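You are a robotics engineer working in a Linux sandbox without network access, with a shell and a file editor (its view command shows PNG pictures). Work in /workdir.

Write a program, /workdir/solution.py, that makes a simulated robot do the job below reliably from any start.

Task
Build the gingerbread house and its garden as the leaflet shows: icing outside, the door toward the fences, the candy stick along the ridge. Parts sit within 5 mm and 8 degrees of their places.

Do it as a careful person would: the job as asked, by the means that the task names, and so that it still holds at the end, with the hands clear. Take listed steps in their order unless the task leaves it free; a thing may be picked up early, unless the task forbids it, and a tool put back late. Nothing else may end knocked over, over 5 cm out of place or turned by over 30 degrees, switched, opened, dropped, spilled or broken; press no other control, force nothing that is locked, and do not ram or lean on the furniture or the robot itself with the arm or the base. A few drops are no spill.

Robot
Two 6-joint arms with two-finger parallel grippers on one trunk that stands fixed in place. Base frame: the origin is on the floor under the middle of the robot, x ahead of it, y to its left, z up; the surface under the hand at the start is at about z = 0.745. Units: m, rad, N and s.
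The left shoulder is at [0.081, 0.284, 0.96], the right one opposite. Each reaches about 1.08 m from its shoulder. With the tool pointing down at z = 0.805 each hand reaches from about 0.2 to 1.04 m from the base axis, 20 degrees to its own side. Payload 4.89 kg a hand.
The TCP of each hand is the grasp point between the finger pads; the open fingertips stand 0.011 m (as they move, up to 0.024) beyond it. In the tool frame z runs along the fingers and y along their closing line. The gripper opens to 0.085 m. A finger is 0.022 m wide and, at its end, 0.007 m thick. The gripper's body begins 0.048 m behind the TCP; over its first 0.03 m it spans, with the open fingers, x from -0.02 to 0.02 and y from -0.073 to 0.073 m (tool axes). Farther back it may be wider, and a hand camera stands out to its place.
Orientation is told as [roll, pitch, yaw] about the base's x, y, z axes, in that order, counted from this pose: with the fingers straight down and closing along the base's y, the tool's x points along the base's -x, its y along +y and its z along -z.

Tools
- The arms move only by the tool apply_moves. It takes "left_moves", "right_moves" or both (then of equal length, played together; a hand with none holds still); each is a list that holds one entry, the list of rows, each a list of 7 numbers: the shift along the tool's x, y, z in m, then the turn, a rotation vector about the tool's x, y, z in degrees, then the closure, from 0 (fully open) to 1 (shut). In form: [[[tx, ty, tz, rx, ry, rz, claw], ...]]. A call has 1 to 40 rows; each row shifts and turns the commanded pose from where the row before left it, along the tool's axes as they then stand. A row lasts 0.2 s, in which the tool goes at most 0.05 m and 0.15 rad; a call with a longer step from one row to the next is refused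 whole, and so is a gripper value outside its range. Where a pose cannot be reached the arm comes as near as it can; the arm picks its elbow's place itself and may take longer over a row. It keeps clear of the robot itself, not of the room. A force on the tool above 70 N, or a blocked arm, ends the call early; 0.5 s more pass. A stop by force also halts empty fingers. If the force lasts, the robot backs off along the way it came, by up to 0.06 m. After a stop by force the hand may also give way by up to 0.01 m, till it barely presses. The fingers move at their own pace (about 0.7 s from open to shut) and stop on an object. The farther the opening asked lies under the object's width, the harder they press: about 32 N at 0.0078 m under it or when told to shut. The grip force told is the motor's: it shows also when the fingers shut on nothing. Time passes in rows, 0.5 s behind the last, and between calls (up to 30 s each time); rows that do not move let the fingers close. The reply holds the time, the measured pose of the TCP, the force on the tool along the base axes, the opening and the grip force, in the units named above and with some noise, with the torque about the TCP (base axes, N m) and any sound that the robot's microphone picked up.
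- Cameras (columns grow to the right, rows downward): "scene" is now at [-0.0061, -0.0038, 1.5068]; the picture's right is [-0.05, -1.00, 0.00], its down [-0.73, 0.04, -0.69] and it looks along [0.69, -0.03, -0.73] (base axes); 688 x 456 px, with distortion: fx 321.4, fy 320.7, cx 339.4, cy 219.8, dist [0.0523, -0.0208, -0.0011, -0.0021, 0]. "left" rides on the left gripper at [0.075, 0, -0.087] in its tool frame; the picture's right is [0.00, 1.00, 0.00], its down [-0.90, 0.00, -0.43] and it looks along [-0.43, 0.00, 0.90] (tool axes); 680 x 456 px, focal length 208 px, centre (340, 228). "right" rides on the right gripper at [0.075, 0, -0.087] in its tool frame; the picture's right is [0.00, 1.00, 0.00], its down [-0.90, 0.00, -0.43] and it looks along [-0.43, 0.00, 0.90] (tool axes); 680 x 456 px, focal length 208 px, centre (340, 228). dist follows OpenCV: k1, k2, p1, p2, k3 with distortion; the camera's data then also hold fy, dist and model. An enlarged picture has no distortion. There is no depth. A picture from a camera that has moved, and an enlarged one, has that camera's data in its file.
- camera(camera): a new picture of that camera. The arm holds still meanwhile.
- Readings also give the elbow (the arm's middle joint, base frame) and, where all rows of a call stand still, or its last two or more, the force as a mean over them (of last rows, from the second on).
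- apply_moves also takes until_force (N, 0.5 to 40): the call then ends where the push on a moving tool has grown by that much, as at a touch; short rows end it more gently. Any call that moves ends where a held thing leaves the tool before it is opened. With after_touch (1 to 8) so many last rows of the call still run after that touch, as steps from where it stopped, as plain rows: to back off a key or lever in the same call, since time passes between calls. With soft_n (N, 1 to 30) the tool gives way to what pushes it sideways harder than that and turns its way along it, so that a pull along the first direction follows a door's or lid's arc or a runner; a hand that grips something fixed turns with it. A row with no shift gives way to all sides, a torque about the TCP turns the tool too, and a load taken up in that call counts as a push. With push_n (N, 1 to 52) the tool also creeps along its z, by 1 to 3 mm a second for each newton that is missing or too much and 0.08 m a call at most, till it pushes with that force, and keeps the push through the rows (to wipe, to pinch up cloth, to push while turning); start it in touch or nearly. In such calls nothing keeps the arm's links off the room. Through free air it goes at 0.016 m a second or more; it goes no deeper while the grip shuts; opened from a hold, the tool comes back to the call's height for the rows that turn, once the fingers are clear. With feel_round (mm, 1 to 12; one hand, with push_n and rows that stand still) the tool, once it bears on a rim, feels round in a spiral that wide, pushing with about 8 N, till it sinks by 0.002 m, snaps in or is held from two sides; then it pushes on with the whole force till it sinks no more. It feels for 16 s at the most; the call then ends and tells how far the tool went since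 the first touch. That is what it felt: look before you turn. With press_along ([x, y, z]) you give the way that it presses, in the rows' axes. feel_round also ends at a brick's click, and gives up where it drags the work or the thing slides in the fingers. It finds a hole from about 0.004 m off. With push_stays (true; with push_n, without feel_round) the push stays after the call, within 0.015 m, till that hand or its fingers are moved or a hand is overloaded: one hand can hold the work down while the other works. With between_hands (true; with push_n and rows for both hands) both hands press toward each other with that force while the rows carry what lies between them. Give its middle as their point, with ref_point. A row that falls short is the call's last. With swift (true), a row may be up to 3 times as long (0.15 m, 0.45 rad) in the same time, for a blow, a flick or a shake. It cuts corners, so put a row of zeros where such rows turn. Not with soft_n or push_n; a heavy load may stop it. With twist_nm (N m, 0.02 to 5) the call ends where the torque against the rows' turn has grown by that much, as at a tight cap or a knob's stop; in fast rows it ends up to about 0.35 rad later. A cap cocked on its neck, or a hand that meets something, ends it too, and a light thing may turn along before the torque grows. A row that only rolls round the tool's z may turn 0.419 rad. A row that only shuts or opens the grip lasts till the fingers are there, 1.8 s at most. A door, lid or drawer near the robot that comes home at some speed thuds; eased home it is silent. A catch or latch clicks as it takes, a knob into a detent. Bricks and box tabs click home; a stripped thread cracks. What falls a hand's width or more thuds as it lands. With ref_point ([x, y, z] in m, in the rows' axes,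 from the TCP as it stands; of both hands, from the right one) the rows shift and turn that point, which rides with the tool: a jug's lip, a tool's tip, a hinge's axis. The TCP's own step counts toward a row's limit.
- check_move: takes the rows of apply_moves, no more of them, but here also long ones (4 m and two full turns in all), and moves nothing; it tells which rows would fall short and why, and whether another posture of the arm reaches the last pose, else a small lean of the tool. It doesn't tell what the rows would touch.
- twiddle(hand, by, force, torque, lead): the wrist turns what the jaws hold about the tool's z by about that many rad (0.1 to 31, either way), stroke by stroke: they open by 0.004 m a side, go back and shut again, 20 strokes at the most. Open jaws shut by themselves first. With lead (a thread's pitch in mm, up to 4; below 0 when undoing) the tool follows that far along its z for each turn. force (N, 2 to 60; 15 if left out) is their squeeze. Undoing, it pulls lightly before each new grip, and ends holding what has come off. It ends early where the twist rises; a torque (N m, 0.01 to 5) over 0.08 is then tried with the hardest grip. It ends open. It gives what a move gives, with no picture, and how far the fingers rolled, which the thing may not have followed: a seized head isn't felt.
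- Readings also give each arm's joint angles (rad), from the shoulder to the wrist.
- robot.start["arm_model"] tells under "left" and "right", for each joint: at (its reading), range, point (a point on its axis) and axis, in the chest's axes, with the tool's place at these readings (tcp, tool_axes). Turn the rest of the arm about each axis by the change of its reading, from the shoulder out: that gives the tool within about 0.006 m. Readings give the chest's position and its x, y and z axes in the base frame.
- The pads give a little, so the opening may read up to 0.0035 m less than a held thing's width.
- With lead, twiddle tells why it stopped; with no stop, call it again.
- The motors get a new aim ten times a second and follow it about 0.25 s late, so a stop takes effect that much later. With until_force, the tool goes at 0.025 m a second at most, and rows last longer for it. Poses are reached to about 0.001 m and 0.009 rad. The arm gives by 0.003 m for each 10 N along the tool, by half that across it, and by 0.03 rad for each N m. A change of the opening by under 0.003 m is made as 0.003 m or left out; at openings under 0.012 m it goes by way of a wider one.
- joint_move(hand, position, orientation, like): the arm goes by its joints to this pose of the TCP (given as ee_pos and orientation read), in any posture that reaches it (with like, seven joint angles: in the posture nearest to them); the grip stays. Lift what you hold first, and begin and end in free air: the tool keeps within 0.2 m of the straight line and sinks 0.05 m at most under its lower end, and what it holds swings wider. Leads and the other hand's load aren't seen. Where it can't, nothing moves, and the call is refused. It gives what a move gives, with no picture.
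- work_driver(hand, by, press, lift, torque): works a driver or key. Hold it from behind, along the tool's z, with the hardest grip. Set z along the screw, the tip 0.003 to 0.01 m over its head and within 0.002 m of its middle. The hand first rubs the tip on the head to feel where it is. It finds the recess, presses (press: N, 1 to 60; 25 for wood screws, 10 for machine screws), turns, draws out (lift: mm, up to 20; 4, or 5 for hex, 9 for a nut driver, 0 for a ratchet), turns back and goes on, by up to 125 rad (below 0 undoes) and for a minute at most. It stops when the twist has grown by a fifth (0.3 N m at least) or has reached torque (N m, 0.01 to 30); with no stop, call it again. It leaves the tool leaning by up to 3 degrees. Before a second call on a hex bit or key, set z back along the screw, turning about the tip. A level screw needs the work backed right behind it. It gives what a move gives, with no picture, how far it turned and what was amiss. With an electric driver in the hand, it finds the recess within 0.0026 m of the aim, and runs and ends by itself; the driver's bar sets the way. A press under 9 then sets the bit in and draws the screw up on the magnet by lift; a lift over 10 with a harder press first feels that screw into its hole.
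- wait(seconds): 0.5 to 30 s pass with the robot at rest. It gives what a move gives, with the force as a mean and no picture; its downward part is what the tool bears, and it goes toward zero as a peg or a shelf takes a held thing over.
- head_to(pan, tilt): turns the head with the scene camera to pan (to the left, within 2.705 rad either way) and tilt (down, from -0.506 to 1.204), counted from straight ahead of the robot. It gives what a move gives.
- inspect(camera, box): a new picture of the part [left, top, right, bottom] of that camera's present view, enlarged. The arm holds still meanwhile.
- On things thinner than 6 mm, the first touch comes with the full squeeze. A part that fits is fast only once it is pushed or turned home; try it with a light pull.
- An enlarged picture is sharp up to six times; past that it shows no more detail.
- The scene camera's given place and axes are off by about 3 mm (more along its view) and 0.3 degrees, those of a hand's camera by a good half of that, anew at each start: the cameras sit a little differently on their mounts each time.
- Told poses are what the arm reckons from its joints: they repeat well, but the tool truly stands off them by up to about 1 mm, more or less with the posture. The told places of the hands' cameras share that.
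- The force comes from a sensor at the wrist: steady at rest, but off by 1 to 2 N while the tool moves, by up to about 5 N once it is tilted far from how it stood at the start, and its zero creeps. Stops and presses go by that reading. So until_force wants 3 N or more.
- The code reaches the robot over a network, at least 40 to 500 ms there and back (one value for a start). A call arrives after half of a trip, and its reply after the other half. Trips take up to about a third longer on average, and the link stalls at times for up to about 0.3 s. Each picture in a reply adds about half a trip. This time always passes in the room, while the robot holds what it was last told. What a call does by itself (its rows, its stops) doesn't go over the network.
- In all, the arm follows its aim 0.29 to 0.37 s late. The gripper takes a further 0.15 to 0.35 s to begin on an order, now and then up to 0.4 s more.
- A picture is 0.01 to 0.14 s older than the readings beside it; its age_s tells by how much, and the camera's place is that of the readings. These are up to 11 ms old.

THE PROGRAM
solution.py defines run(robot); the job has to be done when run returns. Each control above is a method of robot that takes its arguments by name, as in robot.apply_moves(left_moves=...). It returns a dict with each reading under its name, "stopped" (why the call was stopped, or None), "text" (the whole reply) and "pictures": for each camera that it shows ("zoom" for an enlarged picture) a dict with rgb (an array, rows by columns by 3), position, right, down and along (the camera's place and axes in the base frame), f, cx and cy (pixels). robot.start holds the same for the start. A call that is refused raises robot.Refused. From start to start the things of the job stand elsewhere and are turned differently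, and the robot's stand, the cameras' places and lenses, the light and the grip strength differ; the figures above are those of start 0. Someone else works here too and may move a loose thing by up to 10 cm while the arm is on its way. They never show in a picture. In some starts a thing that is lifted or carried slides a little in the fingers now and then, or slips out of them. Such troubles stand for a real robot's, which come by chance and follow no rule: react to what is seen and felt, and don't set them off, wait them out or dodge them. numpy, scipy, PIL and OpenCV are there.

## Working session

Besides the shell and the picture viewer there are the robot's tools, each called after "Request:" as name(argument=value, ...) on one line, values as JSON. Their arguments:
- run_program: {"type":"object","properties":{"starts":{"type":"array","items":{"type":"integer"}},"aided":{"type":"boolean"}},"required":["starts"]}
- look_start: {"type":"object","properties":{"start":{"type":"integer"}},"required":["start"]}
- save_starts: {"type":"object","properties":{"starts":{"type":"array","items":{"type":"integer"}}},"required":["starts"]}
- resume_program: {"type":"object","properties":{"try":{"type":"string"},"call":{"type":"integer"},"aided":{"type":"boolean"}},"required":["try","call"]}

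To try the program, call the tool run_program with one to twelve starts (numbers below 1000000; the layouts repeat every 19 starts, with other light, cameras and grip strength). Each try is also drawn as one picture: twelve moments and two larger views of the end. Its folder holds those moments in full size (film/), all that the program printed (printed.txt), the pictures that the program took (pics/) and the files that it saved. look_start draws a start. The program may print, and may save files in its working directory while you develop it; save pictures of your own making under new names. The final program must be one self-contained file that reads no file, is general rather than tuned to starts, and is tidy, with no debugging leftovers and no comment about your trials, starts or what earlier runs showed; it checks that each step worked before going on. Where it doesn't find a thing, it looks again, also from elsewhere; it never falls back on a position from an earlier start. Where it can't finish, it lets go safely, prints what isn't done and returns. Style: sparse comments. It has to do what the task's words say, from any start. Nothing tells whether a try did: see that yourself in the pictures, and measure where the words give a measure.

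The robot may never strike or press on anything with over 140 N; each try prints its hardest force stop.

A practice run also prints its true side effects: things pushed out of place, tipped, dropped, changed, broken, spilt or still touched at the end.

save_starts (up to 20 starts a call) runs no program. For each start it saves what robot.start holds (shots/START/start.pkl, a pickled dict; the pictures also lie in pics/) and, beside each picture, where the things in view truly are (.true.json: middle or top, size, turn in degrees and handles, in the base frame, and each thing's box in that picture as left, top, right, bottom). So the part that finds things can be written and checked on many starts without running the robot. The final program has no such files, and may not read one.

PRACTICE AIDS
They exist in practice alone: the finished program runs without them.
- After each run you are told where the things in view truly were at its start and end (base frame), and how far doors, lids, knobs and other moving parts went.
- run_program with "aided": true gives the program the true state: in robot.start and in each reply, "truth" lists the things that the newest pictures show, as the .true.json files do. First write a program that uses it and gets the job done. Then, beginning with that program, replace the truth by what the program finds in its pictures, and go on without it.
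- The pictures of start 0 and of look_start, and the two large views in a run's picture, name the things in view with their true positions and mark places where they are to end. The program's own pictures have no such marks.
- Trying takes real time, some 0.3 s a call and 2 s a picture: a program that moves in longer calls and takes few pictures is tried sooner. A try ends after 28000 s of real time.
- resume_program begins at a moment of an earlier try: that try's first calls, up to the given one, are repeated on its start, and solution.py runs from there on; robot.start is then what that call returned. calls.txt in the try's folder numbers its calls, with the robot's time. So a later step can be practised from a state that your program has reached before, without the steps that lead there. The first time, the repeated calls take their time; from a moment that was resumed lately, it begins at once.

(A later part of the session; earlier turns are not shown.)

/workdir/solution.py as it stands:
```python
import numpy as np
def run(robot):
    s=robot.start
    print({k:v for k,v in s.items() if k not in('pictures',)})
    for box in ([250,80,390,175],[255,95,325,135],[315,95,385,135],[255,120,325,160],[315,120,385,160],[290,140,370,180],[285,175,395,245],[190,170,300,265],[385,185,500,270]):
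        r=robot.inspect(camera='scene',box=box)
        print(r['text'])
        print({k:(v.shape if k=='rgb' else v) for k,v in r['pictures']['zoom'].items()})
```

View /workdir/runs/002_start0/film.png

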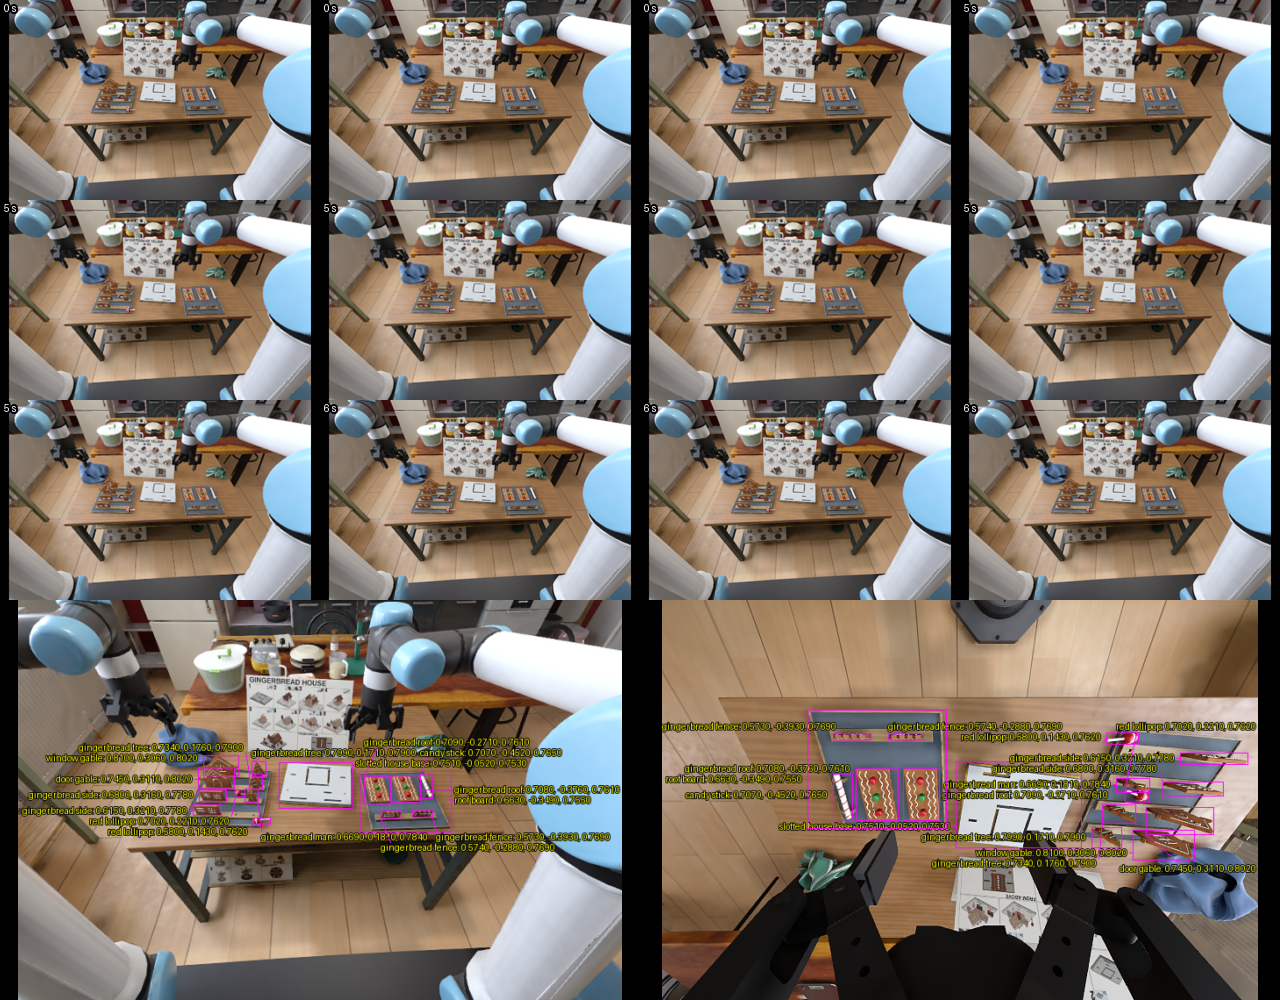

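View /workdir/runs/002_start0/pics/001_zoom.png

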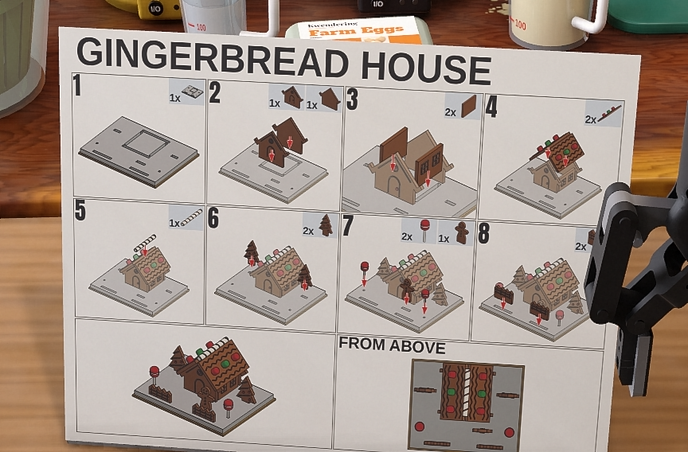

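View /workdir/runs/002_start0/pics/007_zoom.png

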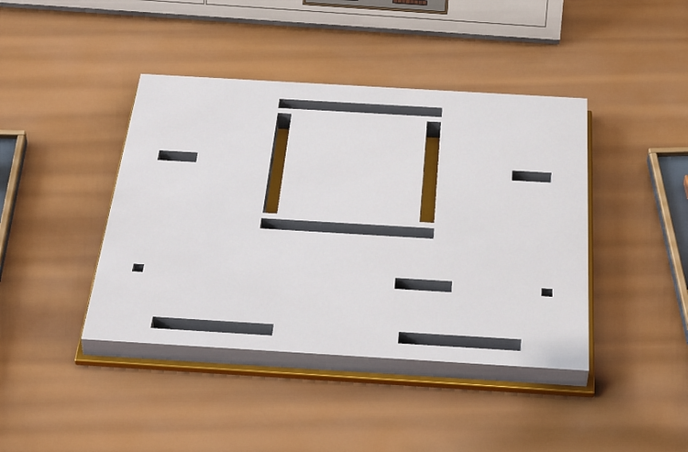

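View /workdir/runs/002_start0/pics/008_zoom.png

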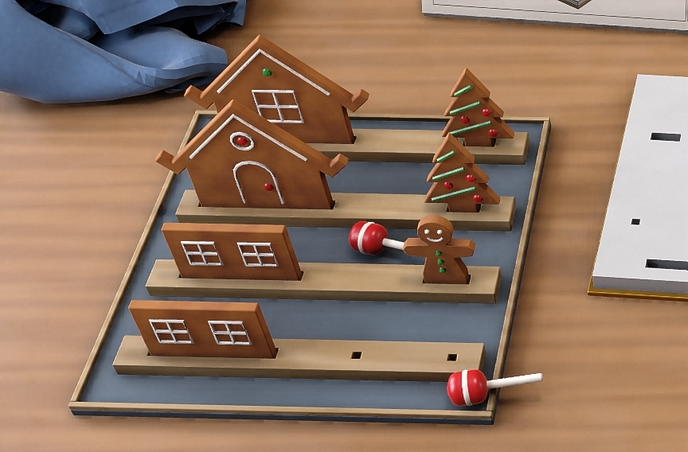

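View /workdir/runs/002_start0/pics/010_zoom.png

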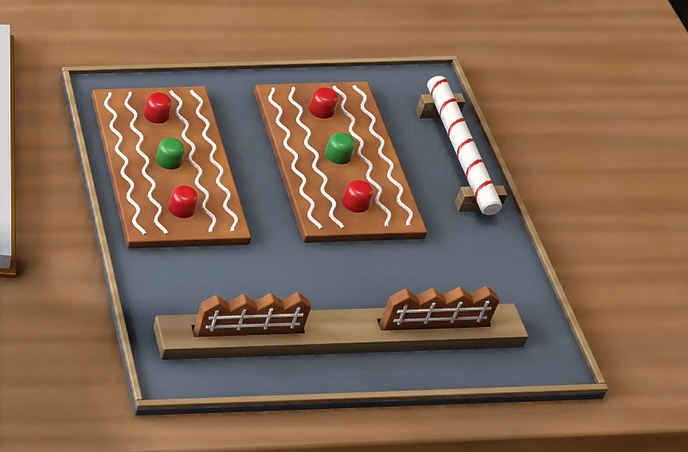

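```bash
cd /workdir; cat > /tmp/a.py <<'E'
import json,pickle
for s in range(19):
    st=pickle.load(open(f'shots/{s}/start.pkl','rb'))
    T={}
    seen=set()
    print('== start',s, st['left_ee_pos'],st['right_ee_pos'],st['head pan, tilt'],st['chest position'])
    j=json.load(open(f'shots/{s}/pics/000_scene.true.json'))
    for t in j['things']:
        print('  ',t['name'].replace('gingerbread ',''),t['centre'],t['yaw'],t['tilt'], t['size'] if s<3 or t['name'] in('slotted house base',) else '', end=';')
    print()
E
python3 /tmp/a.py
```

```text
== start 0 [0.6115, 0.3682, 1.0935] [0.6098, -0.1827, 1.0596] [-0.047, 0.813] [0.0, -0.0001, 0.9599]
   slotted house base [0.751, -0.052, 0.753] -98.0 0 [0.26, 0.21, 0.016];   door gable [0.745, 0.311, 0.802] -94.0 0 [0.129, 0.007, 0.103];   window gable [0.81, 0.306, 0.802] -94.0 0 [0.129, 0.007, 0.103];   side [0.68, 0.316, 0.778] -94.0 0 [0.078, 0.007, 0.055];   side [0.615, 0.321, 0.778] -94.0 0 [0.078, 0.007, 0.055];   tree [0.799, 0.171, 0.79] -94.0 0 [0.05, 0.007, 0.078];   tree [0.734, 0.176, 0.79] -94.0 0 [0.05, 0.007, 0.078];   red lollipop [0.702, 0.221, 0.762] 159.0 93 [0.021, 0.021, 0.058];   red lollipop [0.58, 0.143, 0.762] -174.0 93 [0.021, 0.021, 0.058];   man [0.669, 0.181, 0.784] -94.0 0 [0.046, 0.007, 0.067];   fence [0.574, -0.288, 0.769] -90.0 0 [0.06, 0.007, 0.037];   fence [0.573, -0.393, 0.769] -90.0 0 [0.06, 0.007, 0.037];   roof [0.709, -0.271, 0.761] -90.0 0 [0.073, 0.13, 0.021];   roof [0.708, -0.376, 0.761] -90.0 0 [0.073, 0.13, 0.021];   candy stick [0.707, -0.452, 0.765] -90.0 0 [0.012, 0.11, 0.012];   roof board [0.663, -0.349, 0.755] -90.0 0 [0.26, 0.27, 0.02];
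== start 1 [0.5826, 0.3468, 1.063] [0.5461, -0.2507, 1.0801] [-0.01, 0.833] [0.0002, 0.0001, 0.96]
   slotted house base [0.701, -0.058, 0.753] -93.0 0 [0.26, 0.21, 0.016];   door gable [0.685, 0.295, 0.802] -90.0 0 [0.129, 0.007, 0.103];   window gable [0.75, 0.295, 0.802] -90.0 0 [0.129, 0.007, 0.103];   side [0.62, 0.295, 0.778] -90.0 0 [0.078, 0.007, 0.055];   side [0.555, 0.295, 0.778] -90.0 0 [0.078, 0.007, 0.055];   tree [0.75, 0.16, 0.79] -90.0 0 [0.05, 0.007, 0.078];   tree [0.685, 0.16, 0.79] -90.0 0 [0.05, 0.007, 0.078];   red lollipop [0.53, -0.013, 0.756] 61.0 93 [0.021, 0.021, 0.058];   red lollipop [0.629, 0.106, 0.756] -83.0 93 [0.021, 0.021, 0.058];   man [0.62, 0.16, 0.784] -90.0 0 [0.046, 0.007, 0.067];   fence [0.524, -0.29, 0.769] -90.0 0 [0.06, 0.007, 0.037];   fence [0.524, -0.395, 0.769] -90.0 0 [0.06, 0.007, 0.037];   roof [0.659, -0.272, 0.761] -90.0 0 [0.073, 0.13, 0.021];   roof [0.659, -0.377, 0.761] -90.0 0 [0.073, 0.13, 0.021];   candy stick [0.659, -0.453, 0.765] -90.0 0 [0.012, 0.11, 0.012];   gable board [0.65, 0.245, 0.753] -90.0 0 [0.26, 0.27, 0.016];
== start 2 [0.5307, 0.2896, 1.0401] [0.5998, -0.1991, 1.0203] [-0.087, 0.831] [0.0001, -0.0001, 0.9599]
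   slotted house base [0.733, -0.051, 0.753] -90.0 0 [0.26, 0.21, 0.016];   door gable [0.685, 0.295, 0.802] -90.0 0 [0.129, 0.007, 0.103];   window gable [0.75, 0.295, 0.802] -90.0 0 [0.129, 0.007, 0.103];   side [0.62, 0.295, 0.778] -90.0 0 [0.078, 0.007, 0.055];   side [0.555, 0.295, 0.778] -90.0 0 [0.078, 0.007, 0.055];   tree [0.75, 0.16, 0.79] -90.0 0 [0.05, 0.007, 0.078];   tree [0.685, 0.16, 0.79] -90.0 0 [0.05, 0.007, 0.078];   red lollipop [0.555, 0.205, 0.78] -90.0 0 [0.021, 0.021, 0.058];   red lollipop [0.706, 0.086, 0.756] -59.0 93 [0.021, 0.021, 0.058];   man [0.62, 0.16, 0.784] -90.0 0 [0.046, 0.007, 0.067];   fence [0.6, -0.286, 0.769] -97.0 0 [0.06, 0.007, 0.037];   fence [0.587, -0.39, 0.769] -97.0 0 [0.06, 0.007, 0.037];   roof [0.736, -0.285, 0.761] -97.0 0 [0.073, 0.13, 0.021];   roof [0.723, -0.389, 0.761] -97.0 0 [0.073, 0.13, 0.021];   candy stick [0.714, -0.464, 0.765] -97.0 0 [0.012, 0.11, 0.012];   gable board [0.65, 0.245, 0.753] -90.0 0 [0.26, 0.27, 0.016];
== start 3 [0.5309, 0.1806, 1.0237] [0.583, -0.1928, 1.0732] [-0.075, 0.82] [-0.0001, 0.0001, 0.9598]
   slotted house base [0.742, -0.105, 0.753] 93.0 0 [0.26, 0.21, 0.016];   door gable [0.735, 0.245, 0.802] -90.0 0 ;   window gable [0.8, 0.245, 0.802] -90.0 0 ;   side [0.67, 0.245, 0.778] -90.0 0 ;   side [0.605, 0.245, 0.778] -90.0 0 ;   tree [0.8, 0.11, 0.79] -90.0 0 ;   tree [0.735, 0.11, 0.79] -90.0 0 ;   red lollipop [0.605, 0.155, 0.78] -90.0 0 ;   red lollipop [0.578, -0.002, 0.756] 68.0 93 ;   man [0.67, 0.11, 0.784] -90.0 0 ;   fence [0.588, -0.358, 0.769] -84.0 0 ;   fence [0.599, -0.463, 0.769] -84.0 0 ;   roof [0.72, -0.326, 0.761] -84.0 0 ;   roof [0.731, -0.43, 0.761] -84.0 0 ;   candy stick [0.74, -0.506, 0.765] -84.0 0 ;   gable board [0.7, 0.195, 0.753] -90.0 0 ;
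== start 4 [0.5812, 0.2461, 1.0664] [0.5327, -0.1752, 1.0364] [0.023, 0.843] [0.0001, -0.0001, 0.9601]
   slotted house base [0.591, -0.052, 0.753] 89.0 0 [0.26, 0.21, 0.016];   door gable [0.688, 0.314, 0.802] -88.0 0 ;   window gable [0.753, 0.316, 0.802] -88.0 0 ;   side [0.623, 0.312, 0.778] -88.0 0 ;   side [0.558, 0.31, 0.778] -88.0 0 ;   tree [0.758, 0.181, 0.79] -88.0 0 ;   tree [0.693, 0.179, 0.79] -88.0 0 ;   red lollipop [0.58, 0.195, 0.763] 39.0 94 ;   red lollipop [0.604, 0.112, 0.756] 95.0 93 ;   man [0.628, 0.177, 0.784] -88.0 0 ;   fence [0.56, -0.295, 0.769] -88.0 0 ;   fence [0.563, -0.4, 0.769] -88.0 0 ;   roof [0.695, -0.274, 0.761] -88.0 0 ;   roof [0.697, -0.378, 0.761] -88.0 0 ;   candy stick [0.699, -0.454, 0.765] -88.0 0 ;   gable board [0.655, 0.263, 0.753] -88.0 0 ;
== start 5 [0.5521, 0.4077, 1.0476] [0.5905, -0.0761, 0.9915] [0.035, 0.84] [0.0, 0.0, 0.9599]
   slotted house base [0.623, 0.012, 0.753] 177.0 0 [0.26, 0.21, 0.016];   door gable [0.706, 0.41, 0.802] -87.0 0 ;   window gable [0.771, 0.413, 0.802] -87.0 0 ;   side [0.641, 0.407, 0.778] -87.0 0 ;   side [0.576, 0.404, 0.778] -87.0 0 ;   tree [0.777, 0.278, 0.79] -87.0 0 ;   tree [0.712, 0.275, 0.79] -87.0 0 ;   red lollipop [0.674, 0.173, 0.756] -154.0 93 ;   red lollipop [0.515, 0.209, 0.756] 85.0 93 ;   man [0.647, 0.272, 0.784] -87.0 0 ;   fence [0.573, -0.213, 0.769] -83.0 0 ;   fence [0.585, -0.317, 0.769] -83.0 0 ;   roof [0.705, -0.18, 0.761] -83.0 0 ;   roof [0.717, -0.284, 0.761] -83.0 0 ;   candy stick [0.725, -0.359, 0.765] -83.0 0 ;   roof board [0.669, -0.262, 0.755] -83.0 0 ;
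== start 6 [0.5205, 0.2075, 1.0401] [0.6531, -0.186, 1.0455] [-0.019, 0.831] [-0.0, -0.0002, 0.9598]
   slotted house base [0.753, -0.065, 0.753] -92.0 0 [0.26, 0.21, 0.016];   door gable [0.705, 0.316, 0.802] -87.0 0 ;   window gable [0.77, 0.319, 0.802] -87.0 0 ;   side [0.64, 0.313, 0.778] -87.0 0 ;   side [0.575, 0.31, 0.778] -87.0 0 ;   tree [0.777, 0.184, 0.79] -87.0 0 ;   tree [0.712, 0.181, 0.79] -87.0 0 ;   red lollipop [0.57, 0.183, 0.764] -126.0 97 ;   red lollipop [0.687, 0.157, 0.762] -148.0 93 ;   man [0.647, 0.178, 0.784] -87.0 0 ;   fence [0.544, -0.301, 0.769] -86.0 0 ;   fence [0.551, -0.405, 0.769] -86.0 0 ;   roof [0.661, -0.289, 0.761] -87.0 0 ;   roof [0.685, -0.378, 0.761] -86.0 0 ;   candy stick [0.69, -0.454, 0.765] -86.0 0 ;   gable board [0.673, 0.264, 0.753] -87.0 0 ;
== start 7 [0.5762, 0.2178, 1.0509] [0.5228, -0.2016, 1.0275] [-0.098, 0.791] [-0.0001, 0.0, 0.9601]
   slotted house base [0.744, -0.119, 0.753] -90.0 0 [0.26, 0.21, 0.016];   door gable [0.742, 0.239, 0.802] -94.0 0 ;   window gable [0.807, 0.233, 0.802] -94.0 0 ;   side [0.677, 0.244, 0.778] -94.0 0 ;   side [0.612, 0.249, 0.778] -94.0 0 ;   tree [0.796, 0.099, 0.79] -94.0 0 ;   tree [0.731, 0.104, 0.79] -94.0 0 ;   red lollipop [0.605, 0.159, 0.78] -94.0 0 ;   red lollipop [0.629, 0.112, 0.762] 4.0 93 ;   man [0.666, 0.109, 0.784] -94.0 0 ;   fence [0.588, -0.34, 0.769] -91.0 0 ;   fence [0.587, -0.445, 0.769] -91.0 0 ;   roof [0.723, -0.324, 0.761] -91.0 0 ;   roof [0.722, -0.429, 0.761] -91.0 0 ;   candy stick [0.721, -0.505, 0.765] -91.0 0 ;   gable board [0.703, 0.191, 0.753] -94.0 0 ;
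== start 8 [0.6056, 0.2763, 1.0084] [0.5257, -0.1925, 1.0709] [-0.014, 0.86] [-0.0, -0.0001, 0.9601]
   slotted house base [0.646, -0.031, 0.753] 4.0 0 [0.26, 0.21, 0.016];   door gable [0.685, 0.295, 0.802] -90.0 0 ;   window gable [0.75, 0.295, 0.802] -90.0 0 ;   side [0.62, 0.295, 0.778] -90.0 0 ;   side [0.555, 0.295, 0.778] -90.0 0 ;   tree [0.75, 0.16, 0.79] -90.0 0 ;   tree [0.685, 0.16, 0.79] -90.0 0 ;   red lollipop [0.656, 0.113, 0.762] 172.0 93 ;   red lollipop [0.5, 0.104, 0.756] -140.0 93 ;   man [0.62, 0.16, 0.784] -90.0 0 ;   fence [0.561, -0.26, 0.769] -90.0 0 ;   fence [0.56, -0.365, 0.769] -90.0 0 ;   roof [0.696, -0.242, 0.761] -90.0 0 ;   roof [0.695, -0.347, 0.761] -90.0 0 ;   candy stick [0.695, -0.423, 0.765] -90.0 0 ;   gable board [0.65, 0.245, 0.753] -90.0 0 ;
== start 9 [0.6162, 0.3206, 1.0606] [0.5423, -0.2658, 1.0461] [-0.093, 0.815] [-0.0, -0.0003, 0.96]
   slotted house base [0.756, -0.078, 0.753] 179.0 0 [0.26, 0.21, 0.016];   door gable [0.735, 0.245, 0.802] -90.0 0 ;   window gable [0.8, 0.245, 0.802] -90.0 0 ;   side [0.67, 0.245, 0.778] -90.0 0 ;   side [0.605, 0.245, 0.778] -90.0 0 ;   tree [0.8, 0.11, 0.79] -90.0 0 ;   tree [0.735, 0.11, 0.79] -90.0 0 ;   red lollipop [0.621, 0.142, 0.763] 115.0 95 ;   red lollipop [0.575, 0.077, 0.762] 158.0 93 ;   man [0.67, 0.11, 0.784] -90.0 0 ;   fence [0.622, -0.313, 0.769] -90.0 0 ;   fence [0.622, -0.418, 0.769] -90.0 0 ;   roof [0.757, -0.295, 0.761] -90.0 0 ;   roof [0.757, -0.4, 0.761] -90.0 0 ;   candy stick [0.756, -0.476, 0.765] -90.0 0 ;   gable board [0.7, 0.195, 0.753] -90.0 0 ;
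== start 10 [0.4966, 0.2599, 1.074] [0.6738, -0.3185, 1.0249] [-0.103, 0.84] [-0.0002, 0.0001, 0.96]
   slotted house base [0.683, -0.063, 0.753] -16.0 0 [0.26, 0.21, 0.016];   door gable [0.699, 0.295, 0.802] -88.0 0 ;   window gable [0.764, 0.297, 0.802] -88.0 0 ;   side [0.634, 0.293, 0.778] -88.0 0 ;   side [0.569, 0.292, 0.778] -88.0 0 ;   tree [0.768, 0.162, 0.79] -88.0 0 ;   tree [0.703, 0.16, 0.79] -88.0 0 ;   red lollipop [0.591, 0.148, 0.763] 77.0 95 ;   red lollipop [0.671, 0.15, 0.762] 161.0 93 ;   man [0.638, 0.158, 0.784] -88.0 0 ;   fence [0.56, -0.285, 0.769] -90.0 0 ;   fence [0.56, -0.39, 0.769] -90.0 0 ;   roof [0.695, -0.267, 0.761] -90.0 0 ;   roof [0.695, -0.372, 0.761] -90.0 0 ;   candy stick [0.695, -0.448, 0.765] -90.0 0 ;   roof board [0.65, -0.345, 0.755] -90.0 0 ;
== start 11 [0.5666, 0.3358, 1.093] [0.5166, -0.218, 1.0025] [0.007, 0.843] [-0.0001, 0.0, 0.9599]
   slotted house base [0.643, -0.058, 0.753] 172.0 0 [0.26, 0.21, 0.016];   door gable [0.714, 0.286, 0.802] -88.0 0 ;   window gable [0.779, 0.288, 0.802] -88.0 0 ;   side [0.649, 0.284, 0.778] -88.0 0 ;   side [0.584, 0.282, 0.778] -88.0 0 ;   tree [0.783, 0.154, 0.79] -88.0 0 ;   tree [0.718, 0.151, 0.79] -88.0 0 ;   red lollipop [0.569, 0.075, 0.756] 102.0 93 ;   red lollipop [0.589, 0.132, 0.78] -88.0 0 ;   man [0.653, 0.149, 0.784] -88.0 0 ;   fence [0.594, -0.291, 0.769] -92.0 0 ;   fence [0.59, -0.396, 0.769] -92.0 0 ;   roof [0.729, -0.277, 0.761] -92.0 0 ;   roof [0.726, -0.382, 0.761] -92.0 0 ;   candy stick [0.723, -0.458, 0.765] -92.0 0 ;   roof board [0.682, -0.354, 0.755] -92.0 0 ;
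== start 12 [0.6056, 0.2471, 1.0101] [0.5657, -0.2943, 1.0413] [-0.089, 0.834] [-0.0001, -0.0, 0.96]
   slotted house base [0.725, -0.107, 0.753] -177.0 0 [0.26, 0.21, 0.016];   door gable [0.734, 0.257, 0.802] -88.0 0 ;   window gable [0.799, 0.259, 0.802] -88.0 0 ;   side [0.669, 0.255, 0.778] -88.0 0 ;   side [0.604, 0.252, 0.778] -88.0 0 ;   tree [0.804, 0.124, 0.79] -88.0 0 ;   tree [0.739, 0.122, 0.79] -88.0 0 ;   red lollipop [0.557, 0.132, 0.756] -173.0 93 ;   red lollipop [0.58, 0.054, 0.756] -59.0 93 ;   man [0.674, 0.12, 0.784] -88.0 0 ;   fence [0.654, -0.317, 0.769] -90.0 0 ;   fence [0.654, -0.422, 0.769] -90.0 0 ;   roof [0.789, -0.299, 0.761] -90.0 0 ;   roof [0.789, -0.404, 0.761] -90.0 0 ;   candy stick [0.789, -0.48, 0.765] -90.0 0 ;   gable board [0.701, 0.206, 0.753] -88.0 0 ;
== start 13 [0.6632, 0.2962, 1.0488] [0.6143, -0.2794, 1.008] [-0.155, 0.866] [-0.0002, -0.0, 0.9599]
   slotted house base [0.716, -0.121, 0.753] -3.0 0 [0.26, 0.21, 0.016];   door gable [0.676, 0.258, 0.802] -84.0 0 ;   window gable [0.74, 0.264, 0.802] -84.0 0 ;   side [0.611, 0.251, 0.778] -84.0 0 ;   side [0.546, 0.245, 0.778] -84.0 0 ;   tree [0.754, 0.13, 0.79] -84.0 0 ;   tree [0.689, 0.123, 0.79] -84.0 0 ;   red lollipop [0.663, 0.089, 0.762] -141.0 93 ;   red lollipop [0.538, 0.019, 0.756] 170.0 93 ;   man [0.624, 0.117, 0.784] -84.0 0 ;   fence [0.54, -0.346, 0.769] -85.0 0 ;   fence [0.549, -0.451, 0.769] -85.0 0 ;   roof [0.673, -0.317, 0.761] -85.0 0 ;   roof [0.682, -0.421, 0.761] -85.0 0 ;   candy stick [0.688, -0.497, 0.765] -85.0 0 ;   roof board [0.634, -0.398, 0.755] -85.0 0 ;
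== start 14 [0.687, 0.2517, 1.0044] [0.539, -0.3491, 1.0085] [-0.127, 0.848] [-0.0, 0.0001, 0.9599]
   slotted house base [0.757, -0.158, 0.753] -90.0 0 [0.26, 0.21, 0.016];   door gable [0.685, 0.195, 0.802] -90.0 0 ;   window gable [0.75, 0.195, 0.802] -90.0 0 ;   side [0.62, 0.195, 0.778] -90.0 0 ;   side [0.555, 0.195, 0.778] -90.0 0 ;   tree [0.75, 0.06, 0.79] -90.0 0 ;   tree [0.685, 0.06, 0.79] -90.0 0 ;   red lollipop [0.536, 0.109, 0.764] -44.0 89 ;   red lollipop [0.515, -0.019, 0.756] 117.0 93 ;   man [0.62, 0.06, 0.784] -90.0 0 ;   fence [0.583, -0.38, 0.769] -96.0 0 ;   fence [0.572, -0.485, 0.769] -96.0 0 ;   roof [0.719, -0.377, 0.761] -96.0 0 ;   roof [0.708, -0.482, 0.761] -96.0 0 ;   candy stick [0.7, -0.557, 0.765] -96.0 0 ;   gable board [0.65, 0.145, 0.753] -90.0 0 ;
== start 15 [0.5469, 0.2901, 1.0438] [0.6229, -0.2341, 1.0473] [-0.065, 0.855] [0.0001, 0.0002, 0.9599]
   slotted house base [0.701, -0.057, 0.753] 3.0 0 [0.26, 0.21, 0.016];   door gable [0.704, 0.312, 0.802] -89.0 0 ;   window gable [0.769, 0.314, 0.802] -89.0 0 ;   side [0.639, 0.311, 0.778] -89.0 0 ;   side [0.574, 0.309, 0.778] -89.0 0 ;   tree [0.772, 0.179, 0.79] -89.0 0 ;   tree [0.707, 0.177, 0.79] -89.0 0 ;   red lollipop [0.493, 0.123, 0.756] -6.0 93 ;   red lollipop [0.553, 0.161, 0.762] -7.0 93 ;   man [0.642, 0.176, 0.784] -89.0 0 ;   fence [0.585, -0.277, 0.769] -98.0 0 ;   fence [0.571, -0.381, 0.769] -98.0 0 ;   roof [0.721, -0.277, 0.761] -98.0 0 ;   roof [0.708, -0.381, 0.761] -98.0 0 ;   candy stick [0.697, -0.457, 0.765] -98.0 0 ;   gable board [0.67, 0.261, 0.753] -89.0 0 ;
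== start 16 [0.5688, 0.2757, 1.0818] [0.5446, -0.1319, 0.9969] [0.066, 0.791] [0.0001, 0.0, 0.9601]
   slotted house base [0.694, -0.019, 0.753] -90.0 0 [0.26, 0.21, 0.016];   door gable [0.757, 0.375, 0.802] -91.0 0 ;   window gable [0.822, 0.373, 0.802] -91.0 0 ;   side [0.692, 0.376, 0.778] -91.0 0 ;   side [0.627, 0.378, 0.778] -91.0 0 ;   tree [0.819, 0.238, 0.79] -91.0 0 ;   tree [0.754, 0.24, 0.79] -91.0 0 ;   red lollipop [0.749, 0.155, 0.756] 78.0 93 ;   red lollipop [0.607, 0.211, 0.762] -156.0 93 ;   man [0.689, 0.241, 0.784] -91.0 0 ;   fence [0.624, -0.237, 0.769] -91.0 0 ;   fence [0.622, -0.342, 0.769] -91.0 0 ;   roof [0.759, -0.221, 0.761] -91.0 0 ;   roof [0.758, -0.326, 0.761] -91.0 0 ;   candy stick [0.756, -0.402, 0.765] -91.0 0 ;   roof board [0.713, -0.298, 0.755] -91.0 0 ;
== start 17 [0.559, 0.304, 1.0853] [0.5607, -0.1968, 1.0482] [-0.073, 0.798] [0.0001, -0.0, 0.96]
   slotted house base [0.725, -0.05, 0.753] -90.0 0 [0.26, 0.21, 0.016];   door gable [0.755, 0.33, 0.802] -92.0 0 ;   window gable [0.82, 0.328, 0.802] -92.0 0 ;   side [0.69, 0.332, 0.778] -92.0 0 ;   side [0.625, 0.334, 0.778] -92.0 0 ;   tree [0.815, 0.193, 0.79] -92.0 0 ;   tree [0.75, 0.195, 0.79] -92.0 0 ;   red lollipop [0.721, 0.184, 0.762] -2.0 93 ;   red lollipop [0.608, 0.114, 0.756] -89.0 93 ;   man [0.685, 0.197, 0.784] -92.0 0 ;   fence [0.589, -0.306, 0.769] -87.0 0 ;   fence [0.595, -0.411, 0.769] -87.0 0 ;   roof [0.723, -0.28, 0.761] -87.0 0 ;   roof [0.729, -0.385, 0.761] -87.0 0 ;   candy stick [0.733, -0.461, 0.765] -87.0 0 ;   roof board [0.683, -0.361, 0.755] -87.0 0 ;
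== start 18 [0.6645, 0.4535, 1.0442] [0.6741, -0.1891, 1.0061] [-0.035, 0.892] [0.0, -0.0001, 0.96]
   slotted house base [0.687, -0.016, 0.753] -89.0 0 [0.26, 0.21, 0.016];   door gable [0.677, 0.355, 0.802] -87.0 0 ;   window gable [0.742, 0.358, 0.802] -87.0 0 ;   side [0.612, 0.351, 0.778] -87.0 0 ;   side [0.548, 0.347, 0.778] -87.0 0 ;   tree [0.75, 0.224, 0.79] -87.0 0 ;   tree [0.685, 0.22, 0.79] -87.0 0 ;   red lollipop [0.501, 0.246, 0.756] 150.0 93 ;   red lollipop [0.593, 0.174, 0.758] 7.0 98 ;   man [0.62, 0.216, 0.784] -87.0 0 ;   fence [0.525, -0.256, 0.769] -84.0 0 ;   fence [0.535, -0.36, 0.769] -84.0 0 ;   roof [0.657, -0.225, 0.761] -84.0 0 ;   roof [0.644, -0.332, 0.761] -88.0 0 ;   candy stick [0.675, -0.405, 0.765] -84.0 0 ;   roof board [0.62, -0.307, 0.755] -84.0 0 ;
```

```bash
cd /workdir; mkdir -p v; cat > /tmp/b.py <<'E'
import cv2,pickle,numpy as np
ims=[]
for s in range(19):
    st=pickle.load(open(f'shots/{s}/start.pkl','rb'))
    im=st['pictures']['scene']['rgb'][:,:,::-1].copy()
    im=im[60:320,130:560].copy()
    cv2.putText(im,str(s),(5,25),0,0.9,(0,255,255),2)
    ims.append(im)
ims.append(ims[0]*0)
cv2.imwrite('v/all.png',np.vstack([np.hstack(ims[i:i+4]) for i in range(0,20,4)]))
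E
python3 /tmp/b.py
```

```text
(no output)
```

View /workdir/v/all.png

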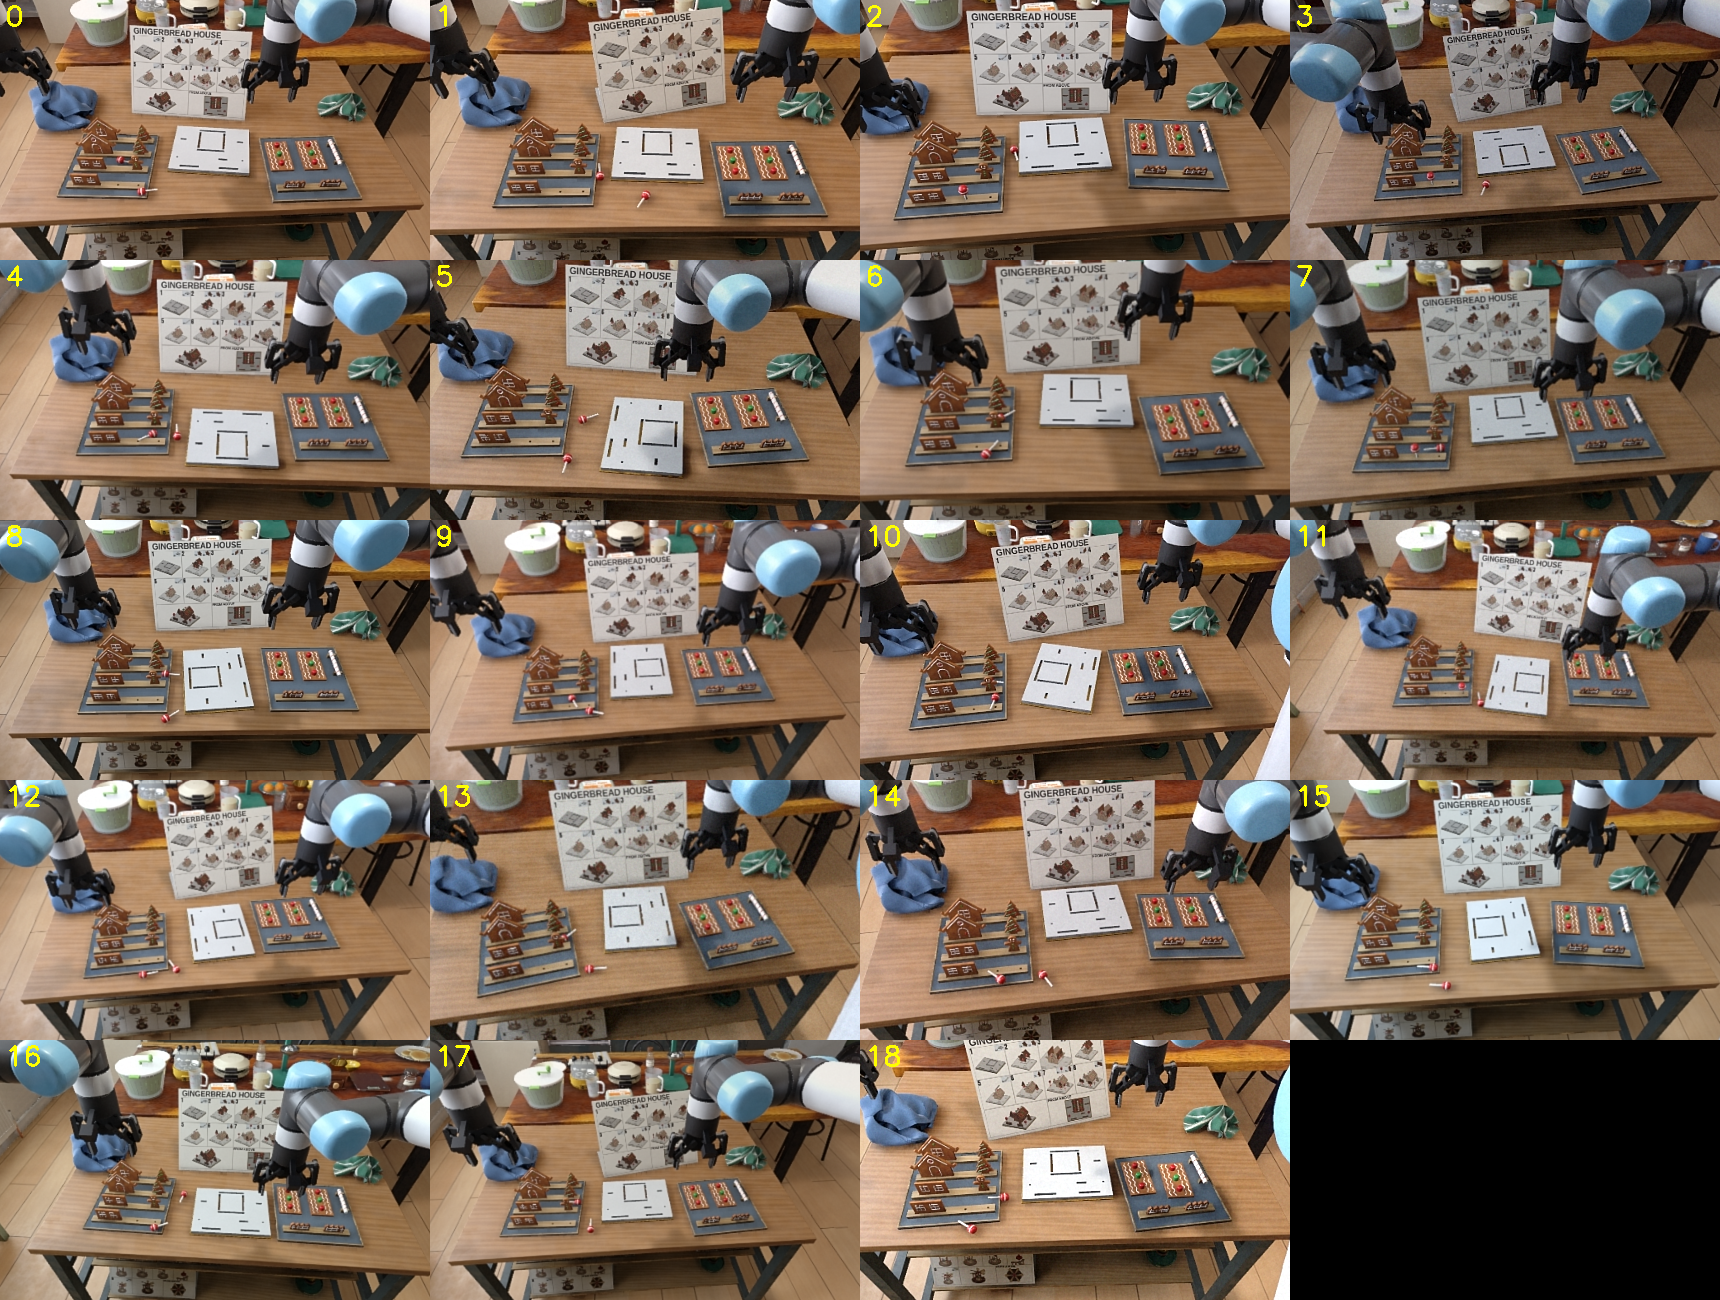

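```bash
cd /workdir; python3 -c "
import cv2,numpy as np
r=lambda i:cv2.imread(f'runs/002_start0/pics/00{i}_zoom.png')
cv2.imwrite('v/a.png',np.vstack([np.hstack([r(2),r(3)]),np.hstack([r(4),r(5)])]))
"; cat runs/002_start0/calls.txt
```

```text
1 0.3 s inspect
2 1.0 s inspect
3 1.7 s inspect
4 2.3 s inspect
5 3.0 s inspect
6 3.8 s inspect
7 4.4 s inspect
8 5.1 s inspect
9 5.8 s inspect
```

View /workdir/v/a.png

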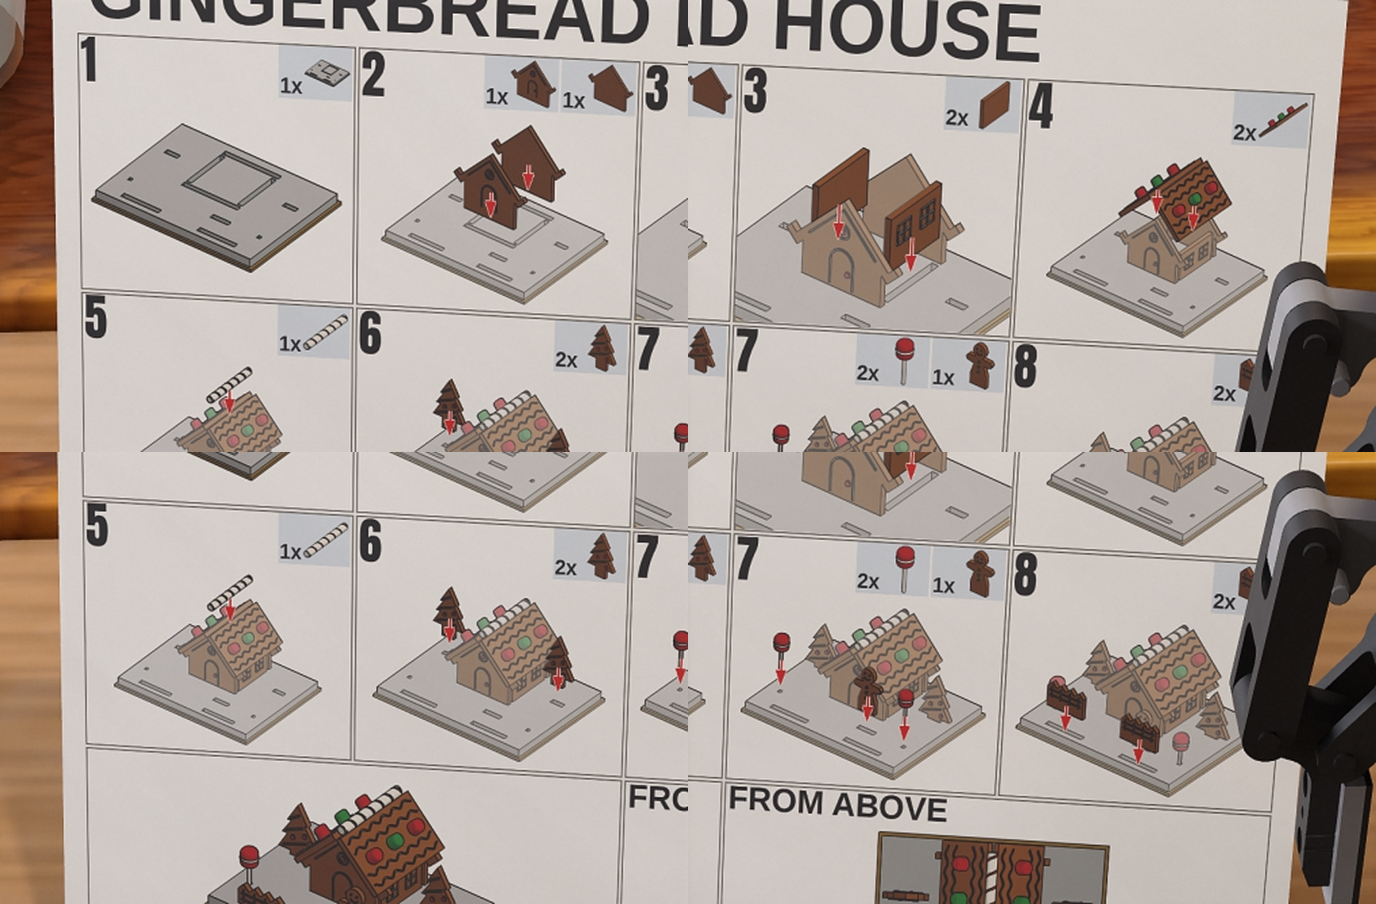

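View /workdir/runs/002_start0/pics/006_zoom.png

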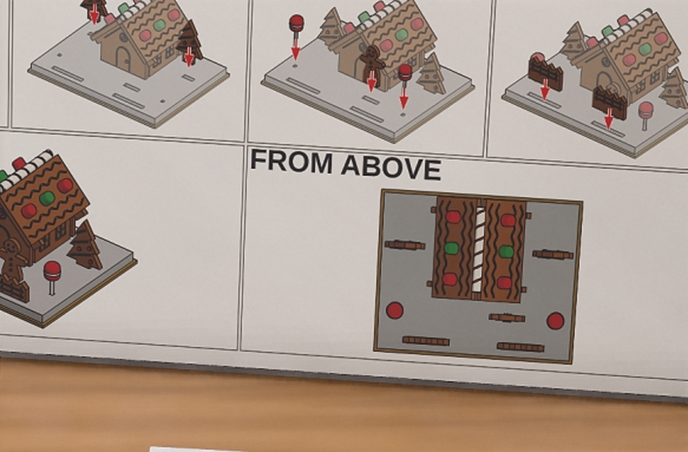

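```bash
cd /workdir; df -h . | tail -1; mkdir -p dev; cat > dev/ex_lib.py <<'E'
import numpy as np, cv2, pickle, time
from scipy.spatial.transform import Rotation as Rot
R0=np.diag([-1.,1,-1])
def rv(v): return Rot.from_rotvec(np.asarray(v,float)).as_matrix()
def Rz(a): return rv([0,0,a])
def Ry(a): return rv([0,a,0])
def Rx(a): return rv([a,0,0])
D=np.pi/180
class X:
    def __init__(s,robot):
        s.r=robot; s.last=robot.start; s.claw={'left':0.,'right':0.}; s.log=[]
    def pose(s,h):
        o=s.last[h+'_orientation']
        return np.array(s.last[h+'_ee_pos']), Rot.from_euler('xyz',o).as_matrix()@R0
    def go(s,h,p,R,claw=None,step=0.04,hold=0,**kw):
        p0,Ra=s.pose(h); p=np.array(p,float)
        if claw is not None: s.claw[h]=claw
        w=Rot.from_matrix(Ra.T@R).as_rotvec()
        n=max(1,int(np.ceil(max(np.linalg.norm(p-p0)/step,np.linalg.norm(w)/0.14))))
        rows=[]
        for i in range(n):
            Ri=Ra@rv(w*i/n)
            rows.append(list(Ri.T@(p-p0)/n)+list(w/n/D)+[s.claw[h]])
        rows+= [[0]*6+[s.claw[h]]]*hold
        rows=[[float(x) for x in r] for r in rows]
        for i in range(0,len(rows),40):
            s.last=s.r.apply_moves(**{h+'_moves':[rows[i:i+40]]},**kw)
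        q,Q=s.pose(h)
        print(h,'go err mm',np.round((q-p)*1e3,1),'deg',np.round(Rot.from_matrix(R.T@Q).as_rotvec()/D,2),s.last['stopped'],'t',s.last['t'],'F',s.last[h+'_ft_force'],'w',s.last[h+'_grip_width'],s.last[h+'_joint angles'],list(s.last.get('pictures',{})))
        return s.last
    def shot(s,tag,cam,box=None):
        r=s.r.camera(camera=cam) if box is None else s.r.inspect(camera=cam,box=[int(b) for b in box])
        pic=dict(r['pictures']['zoom' if box is not None else cam])
        if 'left_ee_pos' in r: s.last=r
        cv2.imwrite(f'x_{tag}.png',pic.pop('rgb')[:,:,::-1])
        s.log.append((tag,cam,pic,{k:v for k,v in s.last.items() if k not in('pictures','text')}))
        pickle.dump(s.log,open('x_log.pkl','wb'))
        return r
    def lookat(s,h,target,dist,Rt,**kw):
        """camera's optical line `v` (tool axes) passes through target"""
        v=np.array(kw.get('v',[0,0,1.])); v=v/np.linalg.norm(v)
        C=np.array(target)-Rt@v*dist
        s.go(h,C-Rt@np.array([0.075,0,-0.087]),Rt,hold=2)
    def box(s,z,v=(0,0,1.)):
        a=np.array([-0.43,0,0.903]);d=np.array([-0.903,0,-0.43]);v=np.array(v)
        u=340+208*v[1]/(a@v); w=228+208*(d@v)/(a@v)
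        return [u-340/z,w-228/z,u+340/z,w+228/z]
E
cat dev/ex_lib.py > solution.py; cat >> solution.py <<'E'
def run(robot):
    x=X(robot)
    B=np.array([0.751,-0.052,0.761])
    x.go('left',[0.55,0.40,1.05],R0)
    for k,a in enumerate([0,-90,0,90,165]):
        x.lookat('right',B,0.33,Rz(a*D)@R0)
        r=x.shot(f'baseR{k}','right',x.box(2.3))
        if k==0: print(r.keys(), r['text'])
    x.lookat('right',B,0.33,Rz(80*D)@R0)
    Rb=Rz(-98*D)
    for k,l in enumerate([(0,0.04),(-0.08,-0.05),(0.07,-0.05),(0.08,0.03),(-0.08,0.03)]):
        x.lookat('right',B+Rb@np.array([l[0],l[1],0]),0.2,Rz(-8*D)@R0)
        x.shot(f'baseC{k}','right',x.box(2.6))
    # roof board
    for k,l in enumerate([(0.709,-0.271),(0.707,-0.43),(0.574,-0.29)]):
        x.lookat('right',[l[0],l[1],0.76],0.2,R0)
        x.shot(f'roofT{k}','right',x.box(2.2))
    x.go('right',[0.5,-0.4,1.0],R0)
    # rack from the top and from the front
    for k,a in enumerate([0,-90]):
        x.lookat('left',[0.71,0.265,0.76],0.35,Rz(a*D)@R0)
        x.shot(f'rackT{k}','left',x.box(2.0))
    x.go('left',[0.55,0.3,1.0],R0)
    for k,t in enumerate([(0.745,0.311,0.80),(0.734,0.176,0.79),(0.669,0.181,0.784),(0.615,0.321,0.778),(0.58,0.143,0.762)]):
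        x.lookat('left',t,0.26,Ry(-40*D)@R0)
        x.shot(f'rackF{k}','left',x.box(4))
    x.go('left',[0.55,0.3,1.05],R0)
    x.go('left',[0.7,0.3,1.05],Rz(-90*D)@R0)
    x.go('left',[0.7,0.3,1.05],Rz(-160*D)@R0)
    x.lookat('left',(0.74,0.23,0.79),0.3,Rz(-160*D)@Ry(-30*D)@R0)
    x.shot(f'rackB','left',x.box(2.2))
E
```

```text
/dev/vda        252G  1.4G   80G   2% /
```

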